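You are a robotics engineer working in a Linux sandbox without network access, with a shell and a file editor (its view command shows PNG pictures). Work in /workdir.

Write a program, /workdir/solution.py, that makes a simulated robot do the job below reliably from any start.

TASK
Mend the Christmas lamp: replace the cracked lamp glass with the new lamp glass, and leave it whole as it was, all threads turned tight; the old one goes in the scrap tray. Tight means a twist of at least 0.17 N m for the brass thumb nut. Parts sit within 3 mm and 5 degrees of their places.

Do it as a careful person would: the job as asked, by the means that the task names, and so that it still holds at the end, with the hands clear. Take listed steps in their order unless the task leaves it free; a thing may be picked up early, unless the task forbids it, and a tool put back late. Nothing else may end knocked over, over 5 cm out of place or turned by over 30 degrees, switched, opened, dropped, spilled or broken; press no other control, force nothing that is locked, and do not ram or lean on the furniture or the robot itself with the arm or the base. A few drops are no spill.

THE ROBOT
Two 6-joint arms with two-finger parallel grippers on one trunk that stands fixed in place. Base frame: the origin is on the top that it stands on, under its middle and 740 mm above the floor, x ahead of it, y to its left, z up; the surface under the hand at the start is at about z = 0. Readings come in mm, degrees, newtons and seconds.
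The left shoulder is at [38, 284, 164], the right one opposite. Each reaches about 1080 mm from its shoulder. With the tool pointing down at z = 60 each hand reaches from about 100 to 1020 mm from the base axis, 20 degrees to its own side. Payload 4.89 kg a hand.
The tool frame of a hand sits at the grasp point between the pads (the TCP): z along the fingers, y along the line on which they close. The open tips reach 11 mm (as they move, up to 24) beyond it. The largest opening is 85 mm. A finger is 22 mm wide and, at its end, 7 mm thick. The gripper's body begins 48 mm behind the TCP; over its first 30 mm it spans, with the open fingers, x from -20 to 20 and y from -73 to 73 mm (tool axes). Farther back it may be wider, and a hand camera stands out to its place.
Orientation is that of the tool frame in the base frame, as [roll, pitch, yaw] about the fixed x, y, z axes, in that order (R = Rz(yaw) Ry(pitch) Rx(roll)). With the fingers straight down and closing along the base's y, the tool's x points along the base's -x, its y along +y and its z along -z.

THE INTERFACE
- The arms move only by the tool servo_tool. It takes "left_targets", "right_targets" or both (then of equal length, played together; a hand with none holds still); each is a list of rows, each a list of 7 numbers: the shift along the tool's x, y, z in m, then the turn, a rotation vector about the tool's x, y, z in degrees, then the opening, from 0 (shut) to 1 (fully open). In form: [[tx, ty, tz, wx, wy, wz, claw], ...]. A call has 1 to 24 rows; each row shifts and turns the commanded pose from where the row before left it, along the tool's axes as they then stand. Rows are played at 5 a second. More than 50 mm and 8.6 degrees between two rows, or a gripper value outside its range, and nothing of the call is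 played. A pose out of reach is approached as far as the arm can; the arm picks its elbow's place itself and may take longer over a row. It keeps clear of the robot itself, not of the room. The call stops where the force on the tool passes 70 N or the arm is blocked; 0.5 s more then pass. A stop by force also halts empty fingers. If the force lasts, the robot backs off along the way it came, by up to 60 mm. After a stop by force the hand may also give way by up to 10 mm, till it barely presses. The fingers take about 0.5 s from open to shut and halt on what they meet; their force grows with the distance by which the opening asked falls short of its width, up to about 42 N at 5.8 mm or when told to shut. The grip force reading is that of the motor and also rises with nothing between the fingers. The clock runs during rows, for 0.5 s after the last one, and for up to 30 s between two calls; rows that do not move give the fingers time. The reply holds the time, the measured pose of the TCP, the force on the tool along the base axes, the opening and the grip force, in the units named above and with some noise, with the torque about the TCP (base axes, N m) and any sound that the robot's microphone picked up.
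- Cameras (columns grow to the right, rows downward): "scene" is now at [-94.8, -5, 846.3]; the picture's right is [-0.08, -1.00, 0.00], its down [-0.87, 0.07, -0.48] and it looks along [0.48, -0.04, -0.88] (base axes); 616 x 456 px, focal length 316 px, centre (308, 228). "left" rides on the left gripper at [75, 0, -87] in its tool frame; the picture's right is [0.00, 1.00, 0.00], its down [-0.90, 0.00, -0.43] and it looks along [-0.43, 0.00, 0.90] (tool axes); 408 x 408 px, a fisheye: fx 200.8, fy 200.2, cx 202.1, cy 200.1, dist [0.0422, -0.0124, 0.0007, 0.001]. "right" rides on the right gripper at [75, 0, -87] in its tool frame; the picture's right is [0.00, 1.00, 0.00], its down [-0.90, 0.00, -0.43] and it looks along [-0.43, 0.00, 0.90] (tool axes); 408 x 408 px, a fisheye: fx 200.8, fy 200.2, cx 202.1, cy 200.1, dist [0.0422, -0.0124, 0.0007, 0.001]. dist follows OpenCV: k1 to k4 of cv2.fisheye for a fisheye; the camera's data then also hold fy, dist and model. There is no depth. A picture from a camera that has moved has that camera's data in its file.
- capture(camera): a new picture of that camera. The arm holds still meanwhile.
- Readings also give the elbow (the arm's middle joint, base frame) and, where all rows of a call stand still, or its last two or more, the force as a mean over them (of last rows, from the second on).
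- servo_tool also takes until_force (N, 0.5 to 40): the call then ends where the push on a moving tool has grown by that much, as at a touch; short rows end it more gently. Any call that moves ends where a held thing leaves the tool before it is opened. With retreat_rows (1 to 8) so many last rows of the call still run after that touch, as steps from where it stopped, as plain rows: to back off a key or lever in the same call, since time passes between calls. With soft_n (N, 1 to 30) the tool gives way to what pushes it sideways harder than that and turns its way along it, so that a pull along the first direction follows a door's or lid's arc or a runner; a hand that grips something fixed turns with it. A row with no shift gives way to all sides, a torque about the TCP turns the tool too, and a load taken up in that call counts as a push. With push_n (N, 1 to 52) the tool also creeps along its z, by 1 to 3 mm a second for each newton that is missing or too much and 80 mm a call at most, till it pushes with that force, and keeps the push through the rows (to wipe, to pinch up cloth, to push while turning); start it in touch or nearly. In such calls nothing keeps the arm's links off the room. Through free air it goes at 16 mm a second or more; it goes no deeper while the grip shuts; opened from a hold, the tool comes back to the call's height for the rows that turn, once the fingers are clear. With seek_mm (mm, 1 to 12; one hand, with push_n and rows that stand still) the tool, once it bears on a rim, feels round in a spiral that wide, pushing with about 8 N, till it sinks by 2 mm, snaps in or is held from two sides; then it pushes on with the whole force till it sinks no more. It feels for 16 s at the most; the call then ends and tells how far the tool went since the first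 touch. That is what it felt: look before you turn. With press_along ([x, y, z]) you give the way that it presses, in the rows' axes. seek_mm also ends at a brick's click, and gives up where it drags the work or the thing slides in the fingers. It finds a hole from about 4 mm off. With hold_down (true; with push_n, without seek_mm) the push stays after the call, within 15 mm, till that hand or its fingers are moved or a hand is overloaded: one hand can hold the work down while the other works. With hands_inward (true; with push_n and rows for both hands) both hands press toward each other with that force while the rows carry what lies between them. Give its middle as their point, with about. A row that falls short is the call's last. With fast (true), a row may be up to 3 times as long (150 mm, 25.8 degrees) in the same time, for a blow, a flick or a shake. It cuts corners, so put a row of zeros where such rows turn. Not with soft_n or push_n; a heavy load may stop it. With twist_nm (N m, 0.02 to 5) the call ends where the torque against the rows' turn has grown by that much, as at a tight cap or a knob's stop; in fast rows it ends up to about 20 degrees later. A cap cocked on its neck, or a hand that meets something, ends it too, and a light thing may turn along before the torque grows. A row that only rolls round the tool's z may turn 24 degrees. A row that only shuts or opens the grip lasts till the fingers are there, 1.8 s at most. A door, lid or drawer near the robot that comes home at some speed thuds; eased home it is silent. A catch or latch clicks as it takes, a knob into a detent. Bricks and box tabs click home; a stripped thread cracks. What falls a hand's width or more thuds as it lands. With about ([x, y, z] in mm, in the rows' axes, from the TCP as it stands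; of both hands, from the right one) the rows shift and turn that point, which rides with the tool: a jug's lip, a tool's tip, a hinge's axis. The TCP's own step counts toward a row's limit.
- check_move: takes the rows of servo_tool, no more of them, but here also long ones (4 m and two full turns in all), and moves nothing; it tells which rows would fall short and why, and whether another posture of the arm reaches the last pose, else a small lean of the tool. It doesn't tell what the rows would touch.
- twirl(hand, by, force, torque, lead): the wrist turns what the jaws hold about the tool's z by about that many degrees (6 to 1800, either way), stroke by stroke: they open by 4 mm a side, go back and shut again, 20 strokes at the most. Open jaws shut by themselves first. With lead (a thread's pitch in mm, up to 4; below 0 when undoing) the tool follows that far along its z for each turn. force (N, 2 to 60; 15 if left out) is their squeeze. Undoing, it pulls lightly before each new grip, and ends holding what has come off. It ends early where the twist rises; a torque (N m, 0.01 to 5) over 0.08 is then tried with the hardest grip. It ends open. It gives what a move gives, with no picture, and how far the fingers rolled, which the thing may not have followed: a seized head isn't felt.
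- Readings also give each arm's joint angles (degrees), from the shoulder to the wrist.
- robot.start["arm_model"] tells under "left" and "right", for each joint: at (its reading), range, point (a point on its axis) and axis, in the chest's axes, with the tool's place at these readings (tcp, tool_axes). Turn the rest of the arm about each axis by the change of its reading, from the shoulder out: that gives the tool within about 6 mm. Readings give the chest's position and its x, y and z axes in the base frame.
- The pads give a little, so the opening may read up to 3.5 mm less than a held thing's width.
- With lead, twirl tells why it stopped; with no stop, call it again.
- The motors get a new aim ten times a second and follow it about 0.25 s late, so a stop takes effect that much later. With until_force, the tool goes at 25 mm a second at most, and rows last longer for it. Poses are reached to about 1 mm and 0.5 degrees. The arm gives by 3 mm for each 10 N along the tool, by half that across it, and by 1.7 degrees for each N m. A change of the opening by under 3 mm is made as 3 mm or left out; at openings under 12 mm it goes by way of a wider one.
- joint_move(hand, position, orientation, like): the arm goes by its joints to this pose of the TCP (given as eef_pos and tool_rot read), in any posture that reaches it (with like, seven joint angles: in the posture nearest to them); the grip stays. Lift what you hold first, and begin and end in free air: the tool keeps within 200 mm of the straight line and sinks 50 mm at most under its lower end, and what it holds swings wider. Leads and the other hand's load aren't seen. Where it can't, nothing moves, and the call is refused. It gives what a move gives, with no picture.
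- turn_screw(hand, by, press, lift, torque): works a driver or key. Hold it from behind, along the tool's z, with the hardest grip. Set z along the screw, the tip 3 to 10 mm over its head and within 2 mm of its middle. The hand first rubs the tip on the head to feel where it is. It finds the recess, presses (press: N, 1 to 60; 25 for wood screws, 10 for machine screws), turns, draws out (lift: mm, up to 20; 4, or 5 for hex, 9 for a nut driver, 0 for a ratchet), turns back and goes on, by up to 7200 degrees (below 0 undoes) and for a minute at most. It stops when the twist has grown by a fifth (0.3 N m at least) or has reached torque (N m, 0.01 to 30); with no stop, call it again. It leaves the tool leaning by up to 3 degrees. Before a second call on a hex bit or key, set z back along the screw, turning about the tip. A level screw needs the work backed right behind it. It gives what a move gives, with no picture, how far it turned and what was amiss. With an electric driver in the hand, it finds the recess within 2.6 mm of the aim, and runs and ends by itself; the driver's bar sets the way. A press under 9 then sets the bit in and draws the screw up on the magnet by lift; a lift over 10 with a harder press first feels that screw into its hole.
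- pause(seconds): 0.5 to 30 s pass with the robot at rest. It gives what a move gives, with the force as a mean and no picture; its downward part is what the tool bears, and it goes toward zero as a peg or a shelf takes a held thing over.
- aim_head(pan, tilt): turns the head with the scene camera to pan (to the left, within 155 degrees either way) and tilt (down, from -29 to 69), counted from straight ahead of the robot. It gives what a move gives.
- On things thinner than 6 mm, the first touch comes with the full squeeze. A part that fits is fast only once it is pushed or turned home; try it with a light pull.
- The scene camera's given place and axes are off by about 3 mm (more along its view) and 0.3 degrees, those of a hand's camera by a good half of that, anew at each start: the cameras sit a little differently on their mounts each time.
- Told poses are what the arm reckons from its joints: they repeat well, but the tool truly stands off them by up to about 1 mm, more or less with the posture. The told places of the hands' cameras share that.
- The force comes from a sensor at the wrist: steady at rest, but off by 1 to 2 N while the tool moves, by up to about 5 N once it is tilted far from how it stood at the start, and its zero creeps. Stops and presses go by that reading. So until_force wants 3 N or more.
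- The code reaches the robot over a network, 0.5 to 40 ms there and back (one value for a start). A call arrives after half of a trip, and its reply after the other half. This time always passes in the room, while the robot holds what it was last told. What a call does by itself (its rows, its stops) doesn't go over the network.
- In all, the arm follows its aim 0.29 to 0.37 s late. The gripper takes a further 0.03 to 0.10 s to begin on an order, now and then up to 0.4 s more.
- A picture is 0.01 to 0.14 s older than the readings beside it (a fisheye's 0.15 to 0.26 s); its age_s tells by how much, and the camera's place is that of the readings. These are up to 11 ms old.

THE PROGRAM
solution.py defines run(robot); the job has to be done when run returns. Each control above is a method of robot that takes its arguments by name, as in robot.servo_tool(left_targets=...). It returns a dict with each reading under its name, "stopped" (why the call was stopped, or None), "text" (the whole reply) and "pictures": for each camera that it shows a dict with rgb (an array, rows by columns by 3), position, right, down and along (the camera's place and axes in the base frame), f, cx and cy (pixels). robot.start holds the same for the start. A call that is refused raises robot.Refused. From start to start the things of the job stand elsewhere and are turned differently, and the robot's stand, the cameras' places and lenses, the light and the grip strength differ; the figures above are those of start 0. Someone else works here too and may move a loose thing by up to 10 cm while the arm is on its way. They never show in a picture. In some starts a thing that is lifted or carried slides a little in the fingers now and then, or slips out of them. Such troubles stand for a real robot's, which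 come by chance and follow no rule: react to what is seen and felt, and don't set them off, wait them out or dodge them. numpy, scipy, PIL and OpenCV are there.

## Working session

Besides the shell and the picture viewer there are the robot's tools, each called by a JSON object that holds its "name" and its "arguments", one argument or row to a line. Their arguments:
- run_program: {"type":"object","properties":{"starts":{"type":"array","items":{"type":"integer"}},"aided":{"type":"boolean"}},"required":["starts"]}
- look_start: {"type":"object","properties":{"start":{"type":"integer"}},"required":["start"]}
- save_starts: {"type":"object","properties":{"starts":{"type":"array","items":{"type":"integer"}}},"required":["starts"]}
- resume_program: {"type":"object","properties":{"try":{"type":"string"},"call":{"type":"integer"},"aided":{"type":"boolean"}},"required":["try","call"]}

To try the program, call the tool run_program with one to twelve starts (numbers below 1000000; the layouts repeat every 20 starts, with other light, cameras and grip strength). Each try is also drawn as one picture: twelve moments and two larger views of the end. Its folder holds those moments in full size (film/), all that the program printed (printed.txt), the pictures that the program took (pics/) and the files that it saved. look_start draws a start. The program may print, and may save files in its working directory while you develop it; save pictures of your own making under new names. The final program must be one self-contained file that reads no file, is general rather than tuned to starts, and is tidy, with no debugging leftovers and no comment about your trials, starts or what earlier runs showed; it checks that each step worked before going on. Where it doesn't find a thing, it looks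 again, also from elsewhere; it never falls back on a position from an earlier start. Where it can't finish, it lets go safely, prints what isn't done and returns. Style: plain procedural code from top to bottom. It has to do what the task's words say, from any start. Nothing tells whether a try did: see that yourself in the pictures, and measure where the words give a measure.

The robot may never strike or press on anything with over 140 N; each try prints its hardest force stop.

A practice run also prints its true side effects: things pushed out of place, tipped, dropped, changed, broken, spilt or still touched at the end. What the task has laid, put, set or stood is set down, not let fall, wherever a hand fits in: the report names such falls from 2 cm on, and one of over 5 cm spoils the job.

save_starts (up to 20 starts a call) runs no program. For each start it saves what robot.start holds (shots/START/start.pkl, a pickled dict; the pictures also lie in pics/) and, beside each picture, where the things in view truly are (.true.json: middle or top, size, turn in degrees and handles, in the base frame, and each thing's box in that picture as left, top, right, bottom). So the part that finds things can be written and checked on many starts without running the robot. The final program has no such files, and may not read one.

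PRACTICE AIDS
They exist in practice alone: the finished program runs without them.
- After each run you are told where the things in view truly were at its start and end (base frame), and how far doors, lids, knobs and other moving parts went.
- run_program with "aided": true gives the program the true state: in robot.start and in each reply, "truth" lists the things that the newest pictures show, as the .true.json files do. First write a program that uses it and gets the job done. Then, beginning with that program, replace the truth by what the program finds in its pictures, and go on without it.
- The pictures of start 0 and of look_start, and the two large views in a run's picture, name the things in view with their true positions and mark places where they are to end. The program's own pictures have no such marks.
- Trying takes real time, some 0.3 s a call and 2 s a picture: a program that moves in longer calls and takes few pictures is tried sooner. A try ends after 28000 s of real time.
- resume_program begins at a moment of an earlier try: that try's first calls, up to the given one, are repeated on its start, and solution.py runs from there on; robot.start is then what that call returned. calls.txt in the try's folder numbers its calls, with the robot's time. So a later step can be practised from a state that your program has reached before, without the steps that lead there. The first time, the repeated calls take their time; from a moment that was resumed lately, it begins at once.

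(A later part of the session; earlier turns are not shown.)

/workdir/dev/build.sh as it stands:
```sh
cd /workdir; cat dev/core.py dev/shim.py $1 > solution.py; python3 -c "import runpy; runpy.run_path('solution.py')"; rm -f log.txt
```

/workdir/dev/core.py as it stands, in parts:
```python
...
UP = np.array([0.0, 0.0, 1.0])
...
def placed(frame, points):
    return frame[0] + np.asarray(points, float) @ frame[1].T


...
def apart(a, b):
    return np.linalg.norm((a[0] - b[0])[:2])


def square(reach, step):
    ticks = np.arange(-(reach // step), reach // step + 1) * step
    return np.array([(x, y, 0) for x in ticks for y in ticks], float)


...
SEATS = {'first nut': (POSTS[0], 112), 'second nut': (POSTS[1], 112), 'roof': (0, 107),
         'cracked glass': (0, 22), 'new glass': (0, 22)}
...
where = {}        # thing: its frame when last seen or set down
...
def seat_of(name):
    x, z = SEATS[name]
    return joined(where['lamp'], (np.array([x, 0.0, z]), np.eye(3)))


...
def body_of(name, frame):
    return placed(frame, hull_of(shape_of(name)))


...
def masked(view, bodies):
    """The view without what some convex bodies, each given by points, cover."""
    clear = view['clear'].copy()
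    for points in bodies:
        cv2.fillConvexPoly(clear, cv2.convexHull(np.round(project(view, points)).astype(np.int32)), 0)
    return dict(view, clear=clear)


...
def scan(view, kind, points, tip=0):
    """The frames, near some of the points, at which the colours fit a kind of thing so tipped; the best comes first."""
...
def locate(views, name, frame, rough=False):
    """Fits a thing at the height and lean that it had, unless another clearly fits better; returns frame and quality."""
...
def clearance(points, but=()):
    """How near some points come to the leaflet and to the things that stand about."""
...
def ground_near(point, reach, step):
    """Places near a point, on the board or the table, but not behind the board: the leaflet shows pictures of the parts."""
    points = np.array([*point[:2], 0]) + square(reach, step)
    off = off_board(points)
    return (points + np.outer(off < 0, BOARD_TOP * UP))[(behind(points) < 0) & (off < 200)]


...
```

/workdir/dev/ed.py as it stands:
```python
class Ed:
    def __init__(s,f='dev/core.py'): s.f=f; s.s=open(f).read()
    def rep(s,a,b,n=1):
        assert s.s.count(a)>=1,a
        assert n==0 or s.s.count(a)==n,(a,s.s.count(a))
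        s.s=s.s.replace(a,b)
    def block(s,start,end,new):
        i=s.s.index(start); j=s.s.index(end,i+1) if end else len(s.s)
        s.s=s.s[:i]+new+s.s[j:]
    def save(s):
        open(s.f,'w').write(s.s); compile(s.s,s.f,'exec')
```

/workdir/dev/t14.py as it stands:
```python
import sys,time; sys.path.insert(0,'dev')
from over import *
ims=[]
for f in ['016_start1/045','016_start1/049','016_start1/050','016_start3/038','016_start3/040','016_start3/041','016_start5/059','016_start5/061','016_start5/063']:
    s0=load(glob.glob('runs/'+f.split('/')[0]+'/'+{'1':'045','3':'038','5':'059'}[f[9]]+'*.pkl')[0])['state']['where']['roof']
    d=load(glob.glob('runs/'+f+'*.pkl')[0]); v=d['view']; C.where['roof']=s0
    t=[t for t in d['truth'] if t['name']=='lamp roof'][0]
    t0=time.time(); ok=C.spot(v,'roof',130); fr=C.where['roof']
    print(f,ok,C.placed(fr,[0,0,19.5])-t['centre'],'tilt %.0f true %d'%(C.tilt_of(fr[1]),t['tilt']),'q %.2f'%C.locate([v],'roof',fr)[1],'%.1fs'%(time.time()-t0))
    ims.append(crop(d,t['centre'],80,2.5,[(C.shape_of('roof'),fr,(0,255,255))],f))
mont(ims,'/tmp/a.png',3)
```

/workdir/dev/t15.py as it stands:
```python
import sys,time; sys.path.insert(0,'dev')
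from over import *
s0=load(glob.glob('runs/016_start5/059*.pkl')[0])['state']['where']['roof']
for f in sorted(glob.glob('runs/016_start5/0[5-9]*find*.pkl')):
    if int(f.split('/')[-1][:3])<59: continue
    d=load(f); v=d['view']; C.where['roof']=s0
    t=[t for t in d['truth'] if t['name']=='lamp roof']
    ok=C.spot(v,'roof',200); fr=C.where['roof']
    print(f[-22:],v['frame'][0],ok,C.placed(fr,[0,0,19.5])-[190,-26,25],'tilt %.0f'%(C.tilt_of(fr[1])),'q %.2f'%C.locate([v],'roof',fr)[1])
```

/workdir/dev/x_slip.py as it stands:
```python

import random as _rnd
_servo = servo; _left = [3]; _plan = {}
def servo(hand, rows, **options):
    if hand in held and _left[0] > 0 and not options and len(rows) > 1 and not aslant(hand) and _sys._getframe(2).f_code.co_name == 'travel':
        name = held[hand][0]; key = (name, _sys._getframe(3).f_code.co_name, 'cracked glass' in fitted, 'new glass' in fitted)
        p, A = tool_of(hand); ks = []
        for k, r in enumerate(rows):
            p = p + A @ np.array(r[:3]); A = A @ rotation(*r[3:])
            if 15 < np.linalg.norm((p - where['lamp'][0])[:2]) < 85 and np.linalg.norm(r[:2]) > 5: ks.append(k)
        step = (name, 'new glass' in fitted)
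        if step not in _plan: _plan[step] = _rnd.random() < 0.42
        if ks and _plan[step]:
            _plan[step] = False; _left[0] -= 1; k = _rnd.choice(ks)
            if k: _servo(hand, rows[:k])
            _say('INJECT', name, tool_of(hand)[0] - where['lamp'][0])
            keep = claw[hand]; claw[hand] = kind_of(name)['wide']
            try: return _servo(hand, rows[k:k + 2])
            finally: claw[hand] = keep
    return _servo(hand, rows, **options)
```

View /tmp/a.png

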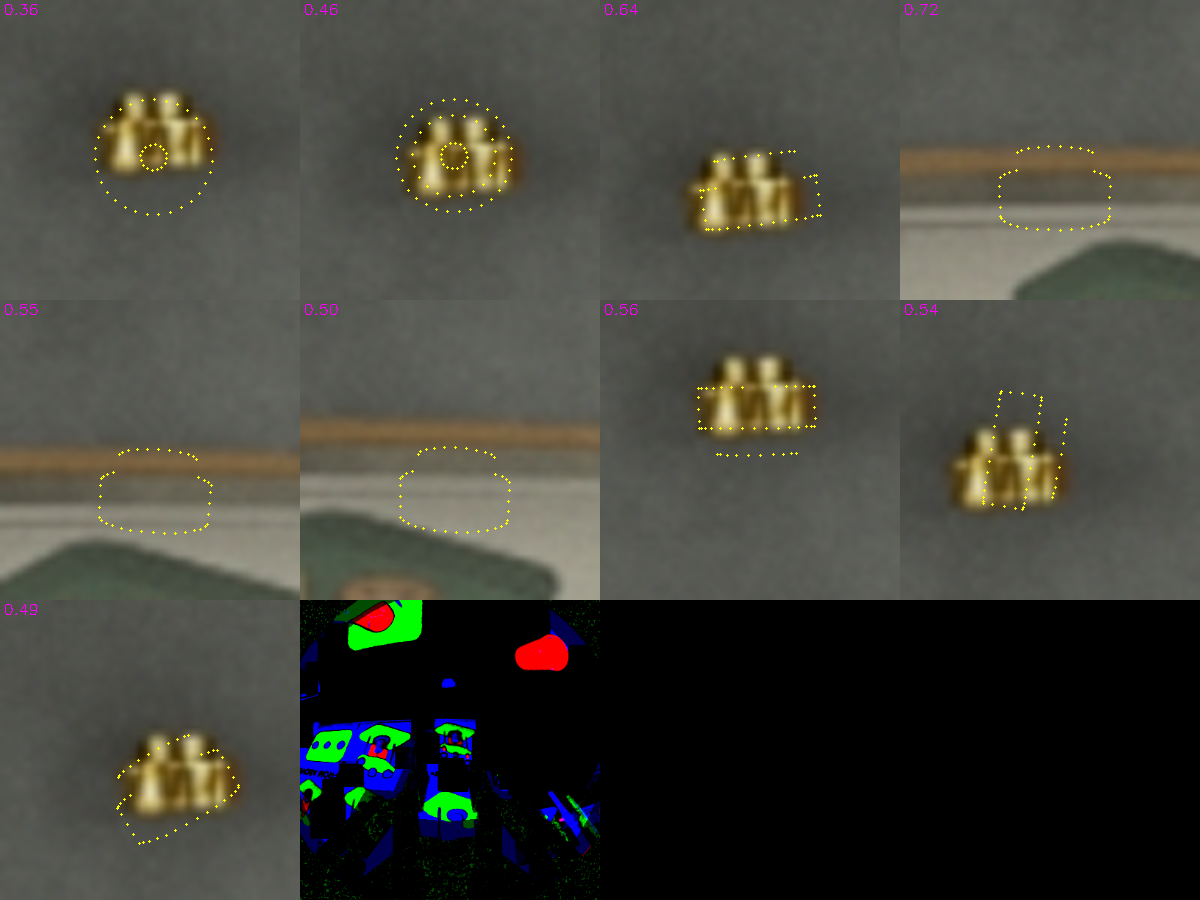

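```bash
cd /workdir; cat > /tmp/e.py <<'E'
import sys; sys.path.insert(0,'dev')
from ed import Ed
e=Ed()
e.rep("""    gleam = (cv2.morphologyEx(light, cv2.MORPH_TOPHAT, np.ones((25, 25))) - 0.4) / 0.2
""","""    brass = np.minimum(yellow - 0.17, warm + 0.03) / 0.12
    gleam = (cv2.morphologyEx(light, cv2.MORPH_TOPHAT, np.ones((25, 25))) - 0.4) / 0.2
""")
e.rep("brass=np.maximum(np.minimum(yellow - 0.17, warm + 0.03) / 0.12, gleam),","brass=np.clip(gleam, brass, cv2.dilate(brass, np.ones((13, 13)))),")
e.rep("""    return [frame for shown, points in searches for tip in tips for frame in scan(shown, kind, points, tip)]
""","""    frames = [frame for shown, points in searches for tip in tips for frame in scan(shown, kind, points, tip)]
    return [frame for k, frame in enumerate(frames) if kind['period'] or all(np.linalg.norm(frame[0] - f[0]) > 22 for f in frames[:k])]
""")
e.rep("""        fits = [locate([view], name, guess, rough and tipped) for guess in guesses]
""","""        fits = [(identify if rough and tipped and name in SEATS else locate)([view], name, guess) for guess in guesses]
""")
e.save()
E
python3 /tmp/e.py; python3 dev/t14.py; python3 dev/t9.py;  python3 dev/t15.py
```

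```text
016_start1/045 True [-0.68  0.97  0.27] tilt 127 true 125 q 0.97 8.2s
016_start1/049 True [-0.13  0.41  3.69] tilt 126 true 125 q 0.94 4.6s
016_start1/050 True [-0.65  0.79 -0.01] tilt 127 true 125 q 0.94 5.1s
016_start3/038 True [-1.55  0.27  0.33] tilt 117 true 115 q 0.93 7.7s
016_start3/040 True [-1.36  0.2   1.74] tilt 117 true 115 q 0.93 5.6s
016_start3/041 True [-0.98 -0.24  3.49] tilt 117 true 115 q 0.93 5.1s
016_start5/059 False [51.35  5.43  3.5 ] tilt 0 true 112 q 0.09 5.4s
016_start5/061 False [51.35  5.43  3.5 ] tilt 0 true 112 q 0.10 4.0s
016_start5/063 False [51.35  5.43  3.5 ] tilt 0 true 112 q 0.10 4.0s
0 78 79 roof true tilt 13 | spot True [-0.26  1.07  0.25] 12 | id q 0.84 [-0.19  1.22  0.25] 12 t 11.5 1.0
0 93 94 cracked glass true tilt 70 | spot True [-0.66 -0.35 -5.93] 86 | id q 0.80 [-0.37  0.4   0.13] 71 t 1.1 0.8
1 88 89 roof true tilt 14 | spot True [ 0.05 -0.68  0.21] 13 | id q 0.93 [ 0.47 -0.5   0.21] 13 t 11.8 0.0
1 98 99 cracked glass true tilt 90 | spot True [-1.44 -0.04 -0.08] 90 | id q 0.58 [-0.72 -0.16 -0.08] 90 t 0.6 0.8
3 38 39 second nut true tilt 90 | spot True [-0.19  0.18 -0.64] 90 | id q 0.80 [-0.04  0.29 -0.64] 90 t 0.9 0.9
3 38 40 second nut true tilt 90 | spot True [-0.19  0.18 -0.64] 90 | id q 0.82 [-0.18 -0.05 -0.64] 90 t 0.9 0.9
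3 46 48 second nut true tilt 90 | spot True [-0.25 -1.45 -0.52] 81 | id q 0.80 [-0.37  0.27 -0.46] 85 t 0.9 0.9
3 54 56 second nut true tilt 90 | spot True [-89.09 -46.94  21.24] 90 | id q 0.00 [-89.09 -46.94  21.24] 90 t 5.4 0.1
4 120 121 cracked glass true tilt 90 | spot True [-0.13 -0.1   0.92] 90 | id q 0.74 [0.26 0.09 0.92] 90 t 0.5 0.8
5 57 58 roof true tilt 125 | spot True [0.92 1.16 1.68] 126 | id q 0.21 [ 2.79 -2.69  4.79] 126 t 12.9 0.9
5 63 64 cracked glass true tilt 95 | spot True [ 0.85  0.16 -3.08] 90 | id q 0.83 [ 0.41 -0.02 -1.03] 93 t 1.0 0.8
4 115 114 roof true tilt 125 | spot True [-0.07 -0.83  5.33] 125 | id q 0.99 [-0.84 -0.52  1.57] 126 t 14.0 0.0
0 23 25 first nut true tilt 180 | spot True [-0.18  0.89 -0.5 ] 0 | id q 0.84 [-0.45  0.93 -0.5 ] 180 t 1.9 0.9
1 18 20 first nut true tilt 180 | spot True [-0.07 -0.7  -0.5 ] 0 | id q 0.84 [ 0.26 -0.78 -0.5 ] 180 t 0.5 0.9
1 23 25 first nut true tilt 180 | spot True [ 0.28  0.3  -0.5 ] 0 | id q 0.85 [ 0.1   0.36 -0.5 ] 180 t 2.9 1.0
1 28 30 first nut true tilt 180 | spot True [ 0.34 -0.16 -0.5 ] 0 | id q 0.81 [ 0.17 -0.19 -0.5 ] 180 t 0.5 0.9
1 33 35 first nut true tilt 180 | spot True [-0.31  0.28 -0.5 ] 0 | id q 0.85 [-0.15  0.06 -0.5 ] 180 t 0.5 0.9
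1 38 40 first nut true tilt 180 | spot True [-0.4   0.48 -0.5 ] 0 | id q 0.82 [-0.02  0.44 -0.5 ] 180 t 0.4 0.9
1 43 45 first nut true tilt 180 | spot True [ 0.59 -0.58 -0.5 ] 0 | id q 0.78 [ 0.33 -0.49 -0.5 ] 180 t 2.8 0.9
2 28 30 first nut true tilt 180 | spot True [ 0.1   0.66 -0.5 ] 0 | id q 0.81 [ 0.37  0.58 -0.5 ] 180 t 0.3 0.9
3 23 25 second nut true tilt 180 | spot True [-0.18 -0.57 -0.5 ] 0 | id q 0.82 [ 0.2  -0.74 -0.5 ] 180 t 2.2 0.9
3 28 30 second nut true tilt 180 | spot True [-0.08  0.28 -0.5 ] 0 | id q 0.81 [-0.1   0.53 -0.5 ] 180 t 1.7 0.9
5 38 40 first nut true tilt 180 | spot True [ 0.64 -0.02 -0.5 ] 0 | id q 0.78 [ 0.51 -0.36 -0.5 ] 180 t 0.5 0.9
5 43 45 first nut true tilt 180 | spot True [-0.2   0.64 -0.5 ] 0 | id q 0.78 [-0.54  0.68 -0.5 ] 180 t 2.5 0.9
5 50 52 second nut true tilt 180 | spot True [-0.14  0.7  -0.5 ] 0 | id q 0.82 [-0.44  0.7  -0.5 ] 180 t 3.5 0.9
art5/059_take_find.pkl [240.48 -20.97 264.45] False [51.35  5.43  3.5 ] tilt 0 q 0.09
art5/060_take_find.pkl [240.48 -20.97 264.45] False [51.35  5.43  3.5 ] tilt 0 q 0.10
art5/061_take_find.pkl [242.27 -21.02 323.85] False [51.35  5.43  3.5 ] tilt 0 q 0.10
art5/062_take_find.pkl [286.54 -23.26 264.67] True [-28.14  -2.66  16.  ] tilt 69 q 0.89
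art5/063_take_find.pkl [240.19 -19.13 324.58] False [51.35  5.43  3.5 ] tilt 0 q 0.10
art5/064_take_find.pkl [242.12 -19.51 394.65] True [ 0.17 -0.81  1.18] tilt 115 q 0.84
art5/065_take_find.pkl [354.3  -14.87 363.47] False [51.35  5.43  3.5 ] tilt 0 q 0.16
art5/066_take_find.pkl [354.75 -14.38 363.97] True [-4.58 -1.57 -6.05] tilt 126 q 0.83
art5/067_take_find.pkl [353.78 -13.5  364.14] True [-4.85 -1.68 -6.05] tilt 126 q 0.83
art5/068_take_find.pkl [ 352.69 -264.9   364.51] False [51.35  5.43  3.5 ] tilt 0 q 0.16
art5/069_take_find.pkl [ 354.38 -264.15  364.34] True [138.51 -63.99 125.5 ] tilt 0 q 0.79
art5/070_take_find.pkl [325.15 -86.32 292.77] False [51.35  5.43  3.5 ] tilt 0 q 0.17
art5/071_take_find.pkl [ 352.6  -263.37  363.84] True [-17.13  38.51   6.9 ] tilt 31 q 0.89
art5/072_take_find.pkl [ 323.15 -105.12  289.64] False [51.35  5.43  3.5 ] tilt 0 q 0.14
art5/073_take_find.pkl [353.42 234.52 364.95] True [112.54  66.82  37.25] tilt 107 q 0.69
art5/074_take_find.pkl [357.58 236.63 364.57] True [-11.98 -37.07  15.38] tilt 88 q 0.91
art5/075_take_find.pkl [341.19  41.37 263.21] False [51.35  5.43  3.5 ] tilt 0 q 0.14
art5/076_take_find.pkl [355.   236.31 363.75] True [114.86  62.67  27.38] tilt 99 q 0.72
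art5/077_take_find.pkl [298.59  41.01 264.51] True [103.23  15.85  59.29] tilt 98 q 0.77
```

```bash
cd /workdir; cat > /tmp/e.py <<'E'
import sys; sys.path.insert(0,'dev')
from ed import Ed
e=Ed()
e.rep("""    if name in SEATS and apart(frame, seat_of(name)) > 4:
        if clearance(body_of(name, frame).mean(0, keepdims=True), [name, 'tray']) < 0:
            return -1
""","""    if name in SEATS and apart(frame, seat_of(name)) > 4:
        body, others = body_of(name, frame), [name, 'tray']
        if clearance(body.mean(0, keepdims=True), others) < 0 or clearance(body, others) < -7:
            return -1
""")
e.rep("""    searches = [(masked(view, others) if name in SEATS else view, ground_near(where[name][0], reach, kind['step']))]
    if name in SEATS and apart(where[name], where['lamp']) < 110:
        searches += [(view, placed(where['lamp'], square(70, kind['step']) + height * UP)) for height in (22, 112)]
    frames = [frame for shown, points in searches for tip in tips for frame in scan(shown, kind, points, tip)]
    return [frame for k, frame in enumerate(frames) if kind['period'] or all(np.linalg.norm(frame[0] - f[0]) > 22 for f in frames[:k])]
""","""    between, ground = masked(view, others) if name in SEATS else view, ground_near(where[name][0], reach, kind['step'])
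    frames = [frame for tip in tips for frame in scan(between, kind, ground, tip)]
    for height in (22, 112) if name in SEATS and apart(where[name], where['lamp']) < 110 else ():
        frames += scan(view, kind, placed(where['lamp'], square(70, kind['step']) + height * UP))
    return [frame for k, frame in enumerate(frames) if all(np.linalg.norm(frame[0] - f[0]) > 20 for f in frames[:k])]
""")
e.save()
E
python3 /tmp/e.py; python3 dev/t14.py; python3 dev/t9.py | head -12;  python3 dev/t15.py
```

```text
016_start1/045 True [-0.68  0.97  0.27] tilt 127 true 125 q 0.97 2.2s
016_start1/049 True [-0.13  0.41  3.69] tilt 126 true 125 q 0.94 1.9s
016_start1/050 True [-0.65  0.79 -0.01] tilt 127 true 125 q 0.94 1.9s
016_start3/038 True [-1.55  0.27  0.33] tilt 117 true 115 q 0.93 1.9s
016_start3/040 True [-1.36  0.2   1.74] tilt 117 true 115 q 0.93 1.9s
016_start3/041 True [-0.98 -0.24  3.49] tilt 117 true 115 q 0.93 1.9s
016_start5/059 False [51.35  5.43  3.5 ] tilt 0 true 112 q 0.09 0.4s
016_start5/061 False [51.35  5.43  3.5 ] tilt 0 true 112 q 0.10 0.4s
016_start5/063 False [51.35  5.43  3.5 ] tilt 0 true 112 q 0.10 0.4s
0 78 79 roof true tilt 13 | spot True [-0.26  1.07  0.25] 12 | id q 0.84 [-0.19  1.22  0.25] 12 t 3.7 0.9
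0 93 94 cracked glass true tilt 70 | spot True [-0.66 -0.35 -5.93] 86 | id q 0.80 [-0.37  0.4   0.13] 71 t 0.9 0.7
1 88 89 roof true tilt 14 | spot True [ 0.05 -0.68  0.21] 13 | id q 0.93 [ 0.47 -0.5   0.21] 13 t 3.9 0.0
1 98 99 cracked glass true tilt 90 | spot True [-1.44 -0.04 -0.08] 90 | id q 0.58 [-0.72 -0.16 -0.08] 90 t 0.5 0.7
3 38 39 second nut true tilt 90 | spot True [-0.19  0.18 -0.64] 90 | id q 0.80 [-0.04  0.29 -0.64] 90 t 0.8 0.8
3 38 40 second nut true tilt 90 | spot True [-0.19  0.18 -0.64] 90 | id q 0.82 [-0.18 -0.05 -0.64] 90 t 0.8 0.9
3 46 48 second nut true tilt 90 | spot True [-0.25 -1.45 -0.52] 81 | id q 0.80 [-0.37  0.27 -0.46] 85 t 0.9 0.9
3 54 56 second nut true tilt 90 | spot True [-44.6  -55.81 106.5 ] 0 | id q 0.00 [-44.6  -55.81 106.5 ] 0 t 2.5 0.1
4 120 121 cracked glass true tilt 90 | spot True [-0.13 -0.1   0.92] 90 | id q 0.74 [0.26 0.09 0.92] 90 t 0.5 0.8
5 57 58 roof true tilt 125 | spot True [0.92 1.16 1.68] 126 | id q 0.21 [ 2.79 -2.69  4.79] 126 t 5.7 0.9
5 63 64 cracked glass true tilt 95 | spot True [ 0.85  0.16 -3.08] 90 | id q 0.83 [ 0.41 -0.02 -1.03] 93 t 1.0 0.8
4 115 114 roof true tilt 125 | spot True [-0.07 -0.83  5.33] 125 | id q 0.99 [-0.84 -0.52  1.57] 126 t 5.5 0.0
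art5/059_take_find.pkl [240.48 -20.97 264.45] False [51.35  5.43  3.5 ] tilt 0 q 0.09
art5/060_take_find.pkl [240.48 -20.97 264.45] False [51.35  5.43  3.5 ] tilt 0 q 0.10
art5/061_take_find.pkl [242.27 -21.02 323.85] False [51.35  5.43  3.5 ] tilt 0 q 0.10
art5/062_take_find.pkl [286.54 -23.26 264.67] True [-28.14  -2.66  16.  ] tilt 69 q 0.89
art5/063_take_find.pkl [240.19 -19.13 324.58] False [51.35  5.43  3.5 ] tilt 0 q 0.10
art5/064_take_find.pkl [242.12 -19.51 394.65] True [ 0.17 -0.81  1.18] tilt 115 q 0.84
art5/065_take_find.pkl [354.3  -14.87 363.47] False [51.35  5.43  3.5 ] tilt 0 q 0.16
art5/066_take_find.pkl [354.75 -14.38 363.97] True [-4.58 -1.57 -6.05] tilt 126 q 0.83
art5/067_take_find.pkl [353.78 -13.5  364.14] True [-4.85 -1.68 -6.05] tilt 126 q 0.83
art5/068_take_find.pkl [ 352.69 -264.9   364.51] False [51.35  5.43  3.5 ] tilt 0 q 0.16
art5/069_take_find.pkl [ 354.38 -264.15  364.34] True [138.51 -63.99 125.5 ] tilt 0 q 0.79
art5/070_take_find.pkl [325.15 -86.32 292.77] False [51.35  5.43  3.5 ] tilt 0 q 0.17
art5/071_take_find.pkl [ 352.6  -263.37  363.84] True [-17.13  38.51   6.9 ] tilt 31 q 0.89
art5/072_take_find.pkl [ 323.15 -105.12  289.64] False [51.35  5.43  3.5 ] tilt 0 q 0.14
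art5/073_take_find.pkl [353.42 234.52 364.95] False [51.35  5.43  3.5 ] tilt 0 q 0.20
art5/074_take_find.pkl [357.58 236.63 364.57] True [-11.98 -37.07  15.38] tilt 88 q 0.91
art5/075_take_find.pkl [341.19  41.37 263.21] False [51.35  5.43  3.5 ] tilt 0 q 0.14
art5/076_take_find.pkl [355.   236.31 363.75] False [51.35  5.43  3.5 ] tilt 0 q 0.22
art5/077_take_find.pkl [298.59  41.01 264.51] True [-4.18 -2.42 -6.05] tilt 126 q 0.75
```

```bash
cd /workdir; sh dev/build.sh dev/x_slip.py; python3 -c "import solution"
```

```text
(no output)
```

{"name": "run_program", "arguments": {
  "starts": [20,21,22,23,24,25,26,27],
  "aided": true
}}

```text
start 20: the program ran to its end; ended at 901 s after 605 calls; force stops 0; side effects: none; picture: runs/019_start20/film.png
truly, at the start (base frame, mm): new lamp glass middle [347.0, 238.0, 52.0], turned -175.0 degrees; lamp roof middle [315.0, -20.0, 135.0], turned -90.0 degrees; brass thumb nut middle [315.0, 30.0, 128.0], turned -90.0 degrees; brass thumb nut middle [315.0, -70.0, 128.0], turned -90.0 degrees; cracked lamp glass middle [315.0, -20.0, 74.0], turned -90.0 degrees; scrap tray top [375.0, -240.0, 13.0], turned -90.0 degrees; lamp leaflet middle [610.0, -20.0, 133.0], turned -90.0 degrees; scrap tray middle [375.0, -240.0, 19.0], turned -90.0 degrees
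truly, at the end (base frame, mm): new lamp glass middle [315.0, -21.0, 74.0], turned 146.0 degrees; lamp roof middle [315.0, -20.0, 135.0], turned 90.0 degrees; brass thumb nut middle [315.0, 30.0, 128.0], turned -60.0 degrees; brass thumb nut middle [315.0, -70.0, 128.0], turned 32.0 degrees; cracked lamp glass middle [378.0, -239.0, 56.0], turned -90.0 degrees; scrap tray top [375.0, -240.0, 13.0], turned -90.0 degrees; scrap tray middle [375.0, -240.0, 19.0], turned -90.0 degrees
The first nut slipped out of the fingers; taking it again.
The roof slipped out of the fingers; taking it again.
The first nut slipped out of the fingers; taking it again.
The lamp is mended.

start 21: the program ran to its end; ended at 1043 s after 756 calls; force stops 5, the hardest at 84 N; side effects: none; picture: runs/019_start21/film.png
truly, at the start (base frame, mm): new lamp glass middle [261.0, 211.0, 52.0], turned -145.0 degrees; lamp roof middle [265.0, 30.0, 135.0], turned -90.0 degrees; brass thumb nut middle [265.0, 80.0, 128.0], turned -90.0 degrees; brass thumb nut middle [265.0, -20.0, 128.0], turned -90.0 degrees; cracked lamp glass middle [265.0, 30.0, 74.0], turned -90.0 degrees; scrap tray top [325.0, -190.0, 13.0], turned -90.0 degrees; lamp leaflet middle [560.0, 30.0, 133.0], turned -90.0 degrees; scrap tray middle [325.0, -190.0, 19.0], turned -90.0 degrees; grey project board middle [295.0, 30.0, 5.0], turned -90.0 degrees; lamp foot middle [265.0, 30.0, 70.0], turned -90.0 degrees
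truly, at the end (base frame, mm): new lamp glass middle [266.0, 30.0, 74.0], turned 157.0 degrees; lamp roof middle [266.0, 30.0, 135.0], turned 89.0 degrees; brass thumb nut middle [265.0, 80.0, 128.0], turned -74.0 degrees; brass thumb nut middle [265.0, -20.0, 128.0], turned -156.0 degrees; cracked lamp glass middle [318.0, -191.0, 56.0], turned -98.0 degrees; scrap tray top [325.0, -190.0, 13.0], turned -90.0 degrees; scrap tray middle [325.0, -190.0, 19.0], turned -90.0 degrees
The cracked glass slipped out of the fingers; taking it again.
The roof slipped out of the fingers; taking it again.
The first nut slipped out of the fingers; taking it again.
The lamp is mended.

start 22: the program ran to its end; ended at 871 s after 578 calls; force stops 0; side effects: none; picture: runs/019_start22/film.png
truly, at the start (base frame, mm): new lamp glass middle [280.0, 180.0, 52.0], turned 112.0 degrees; lamp roof middle [265.0, 30.0, 135.0], turned -90.0 degrees; brass thumb nut middle [265.0, 80.0, 128.0], turned -90.0 degrees; brass thumb nut middle [265.0, -20.0, 128.0], turned -90.0 degrees; cracked lamp glass middle [265.0, 30.0, 74.0], turned -90.0 degrees; scrap tray top [325.0, -190.0, 13.0], turned -90.0 degrees; lamp leaflet middle [560.0, 30.0, 133.0], turned -90.0 degrees; scrap tray middle [325.0, -190.0, 19.0], turned -90.0 degrees
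truly, at the end (base frame, mm): new lamp glass middle [265.0, 29.0, 74.0], turned 121.0 degrees; lamp roof middle [265.0, 30.0, 135.0], turned 89.0 degrees; brass thumb nut middle [266.0, 80.0, 128.0], turned -73.0 degrees; brass thumb nut middle [265.0, -20.0, 128.0], turned 39.0 degrees; cracked lamp glass middle [328.0, -191.0, 56.0], turned -91.0 degrees; scrap tray top [325.0, -190.0, 13.0], turned -90.0 degrees; scrap tray middle [325.0, -190.0, 19.0], turned -90.0 degrees
The new glass slipped out of the fingers; taking it again.
The first nut slipped out of the fingers; taking it again.
The lamp is mended.

start 23: the program ran to its end; ended at 712 s after 474 calls; force stops 0; side effects: none; picture: runs/019_start23/film.png
truly, at the start (base frame, mm): new lamp glass middle [382.0, 254.0, 52.0], turned -34.0 degrees; lamp roof middle [315.0, -20.0, 135.0], turned -90.0 degrees; brass thumb nut middle [315.0, 30.0, 128.0], turned -90.0 degrees; brass thumb nut middle [315.0, -70.0, 128.0], turned -90.0 degrees; cracked lamp glass middle [315.0, -20.0, 74.0], turned -90.0 degrees; scrap tray top [375.0, -240.0, 13.0], turned -90.0 degrees; lamp leaflet middle [610.0, -20.0, 133.0], turned -90.0 degrees; scrap tray middle [375.0, -240.0, 19.0], turned -90.0 degrees; lamp foot middle [315.0, -20.0, 70.0], turned -90.0 degrees; grey project board middle [345.0, -20.0, 5.0], turned -90.0 degrees
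truly, at the end (base frame, mm): new lamp glass middle [314.0, -20.0, 74.0], turned -75.0 degrees; lamp roof middle [314.0, -20.0, 135.0], turned 89.0 degrees; brass thumb nut middle [315.0, 29.0, 128.0], turned -133.0 degrees; brass thumb nut middle [314.0, -71.0, 128.0], turned -105.0 degrees; cracked lamp glass middle [378.0, -240.0, 56.0], turned -91.0 degrees; scrap tray top [375.0, -240.0, 13.0], turned -90.0 degrees; scrap tray middle [375.0, -240.0, 19.0], turned -90.0 degrees
The second nut slipped out of the fingers; taking it again.
The lamp is mended.

start 24: the program ran to its end; ended at 991 s after 701 calls; force stops 0; side effects: none; picture: runs/019_start24/film.png
truly, at the start (base frame, mm): new lamp glass middle [344.0, 248.0, 52.0], turned 140.0 degrees; lamp roof middle [265.0, -70.0, 135.0], turned -90.0 degrees; brass thumb nut middle [265.0, -20.0, 128.0], turned -90.0 degrees; brass thumb nut middle [265.0, -120.0, 128.0], turned -90.0 degrees; cracked lamp glass middle [265.0, -70.0, 74.0], turned -90.0 degrees; scrap tray top [325.0, -290.0, 13.0], turned -90.0 degrees; lamp leaflet middle [560.0, -70.0, 133.0], turned -90.0 degrees; scrap tray middle [325.0, -290.0, 19.0], turned -90.0 degrees; grey project board middle [295.0, -70.0, 5.0], turned -90.0 degrees; lamp foot middle [265.0, -70.0, 70.0], turned -90.0 degrees
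truly, at the end (base frame, mm): new lamp glass middle [264.0, -71.0, 74.0], turned 101.0 degrees; lamp roof middle [265.0, -70.0, 135.0], turned 90.0 degrees; brass thumb nut middle [265.0, -20.0, 128.0], turned 120.0 degrees; brass thumb nut middle [265.0, -120.0, 128.0], turned -145.0 degrees; cracked lamp glass middle [325.0, -290.0, 56.0], turned -72.0 degrees; scrap tray top [325.0, -290.0, 13.0], turned -90.0 degrees; scrap tray middle [325.0, -290.0, 19.0], turned -90.0 degrees
The second nut slipped out of the fingers; taking it again.
The cracked glass slipped out of the fingers; taking it again.
The first nut slipped out of the fingers; taking it again.
The second nut slipped out of the fingers; taking it again.
The lamp is mended.

start 25: the program ran to its end; ended at 802 s after 523 calls; force stops 0; side effects: none; picture: runs/019_start25/film.png
truly, at the start (base frame, mm): new lamp glass middle [413.0, 248.0, 52.0], turned -107.0 degrees; lamp roof middle [315.0, -20.0, 135.0], turned -90.0 degrees; brass thumb nut middle [315.0, 30.0, 128.0], turned -90.0 degrees; brass thumb nut middle [315.0, -70.0, 128.0], turned -90.0 degrees; cracked lamp glass middle [315.0, -20.0, 74.0], turned -90.0 degrees; scrap tray top [375.0, -240.0, 13.0], turned -90.0 degrees; scrap tray middle [375.0, -240.0, 19.0], turned -90.0 degrees; lamp leaflet middle [616.0, -23.0, 133.0], turned -90.0 degrees; lamp foot middle [315.0, -20.0, 70.0], turned -90.0 degrees
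truly, at the end (base frame, mm): new lamp glass middle [315.0, -20.0, 74.0], turned -148.0 degrees; lamp roof middle [315.0, -19.0, 135.0], turned 90.0 degrees; brass thumb nut middle [316.0, 30.0, 128.0], turned 45.0 degrees; brass thumb nut middle [315.0, -70.0, 128.0], turned -154.0 degrees; cracked lamp glass middle [372.0, -240.0, 56.0], turned -73.0 degrees; scrap tray top [375.0, -240.0, 13.0], turned -90.0 degrees; scrap tray middle [375.0, -240.0, 19.0], turned -90.0 degrees
The first nut slipped out of the fingers; taking it again.
The second nut slipped out of the fingers; taking it again.
The cracked glass slipped out of the fingers; taking it again.
The lamp is mended.

start 26: the program ran to its end; ended at 722 s after 439 calls; force stops 0; side effects: none; picture: runs/019_start26/film.png
truly, at the start (base frame, mm): new lamp glass middle [450.0, 277.0, 52.0], turned -88.0 degrees; lamp roof middle [315.0, -20.0, 135.0], turned -90.0 degrees; brass thumb nut middle [315.0, 30.0, 128.0], turned -90.0 degrees; brass thumb nut middle [315.0, -70.0, 128.0], turned -90.0 degrees; cracked lamp glass middle [315.0, -20.0, 74.0], turned -90.0 degrees; scrap tray top [375.0, -240.0, 13.0], turned -90.0 degrees; lamp leaflet middle [610.0, -20.0, 133.0], turned -90.0 degrees; scrap tray middle [375.0, -240.0, 19.0], turned -90.0 degrees; lamp foot middle [315.0, -20.0, 70.0], turned -90.0 degrees; grey project board middle [345.0, -20.0, 5.0], turned -90.0 degrees
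truly, at the end (base frame, mm): new lamp glass middle [315.0, -20.0, 74.0], turned -126.0 degrees; lamp roof middle [315.0, -21.0, 135.0], turned 90.0 degrees; brass thumb nut middle [315.0, 29.0, 128.0], turned -57.0 degrees; brass thumb nut middle [315.0, -71.0, 128.0], turned -72.0 degrees; cracked lamp glass middle [378.0, -240.0, 56.0], turned -90.0 degrees; scrap tray top [375.0, -240.0, 13.0], turned -90.0 degrees; scrap tray middle [375.0, -240.0, 19.0], turned -90.0 degrees
The first nut slipped out of the fingers; taking it again.
The lamp is mended.

start 27: the program ran to its end; ended at 742 s after 526 calls; force stops 0; side effects: none; picture: runs/019_start27/film.png
truly, at the start (base frame, mm): new lamp glass middle [373.0, 250.0, 52.0], turned -56.0 degrees; lamp roof middle [315.0, 30.0, 135.0], turned -90.0 degrees; brass thumb nut middle [315.0, 80.0, 128.0], turned -90.0 degrees; brass thumb nut middle [315.0, -20.0, 128.0], turned -90.0 degrees; cracked lamp glass middle [315.0, 30.0, 74.0], turned -90.0 degrees; scrap tray top [375.0, -190.0, 13.0], turned -90.0 degrees; lamp leaflet middle [613.0, 34.0, 133.0], turned -90.0 degrees; scrap tray middle [375.0, -190.0, 19.0], turned -90.0 degrees
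truly, at the end (base frame, mm): new lamp glass middle [316.0, 28.0, 74.0], turned -93.0 degrees; lamp roof middle [316.0, 29.0, 135.0], turned 90.0 degrees; brass thumb nut middle [315.0, 78.0, 128.0], turned -134.0 degrees; brass thumb nut middle [316.0, -22.0, 128.0], turned -24.0 degrees; cracked lamp glass middle [372.0, -189.0, 56.0], turned -84.0 degrees; scrap tray top [375.0, -190.0, 13.0], turned -90.0 degrees; scrap tray middle [375.0, -190.0, 19.0], turned -90.0 degrees
The first nut slipped out of the fingers; taking it again.
The cracked glass slipped out of the fingers; taking it again.
The second nut slipped out of the fingers; taking it again.
The lamp is mended.
```

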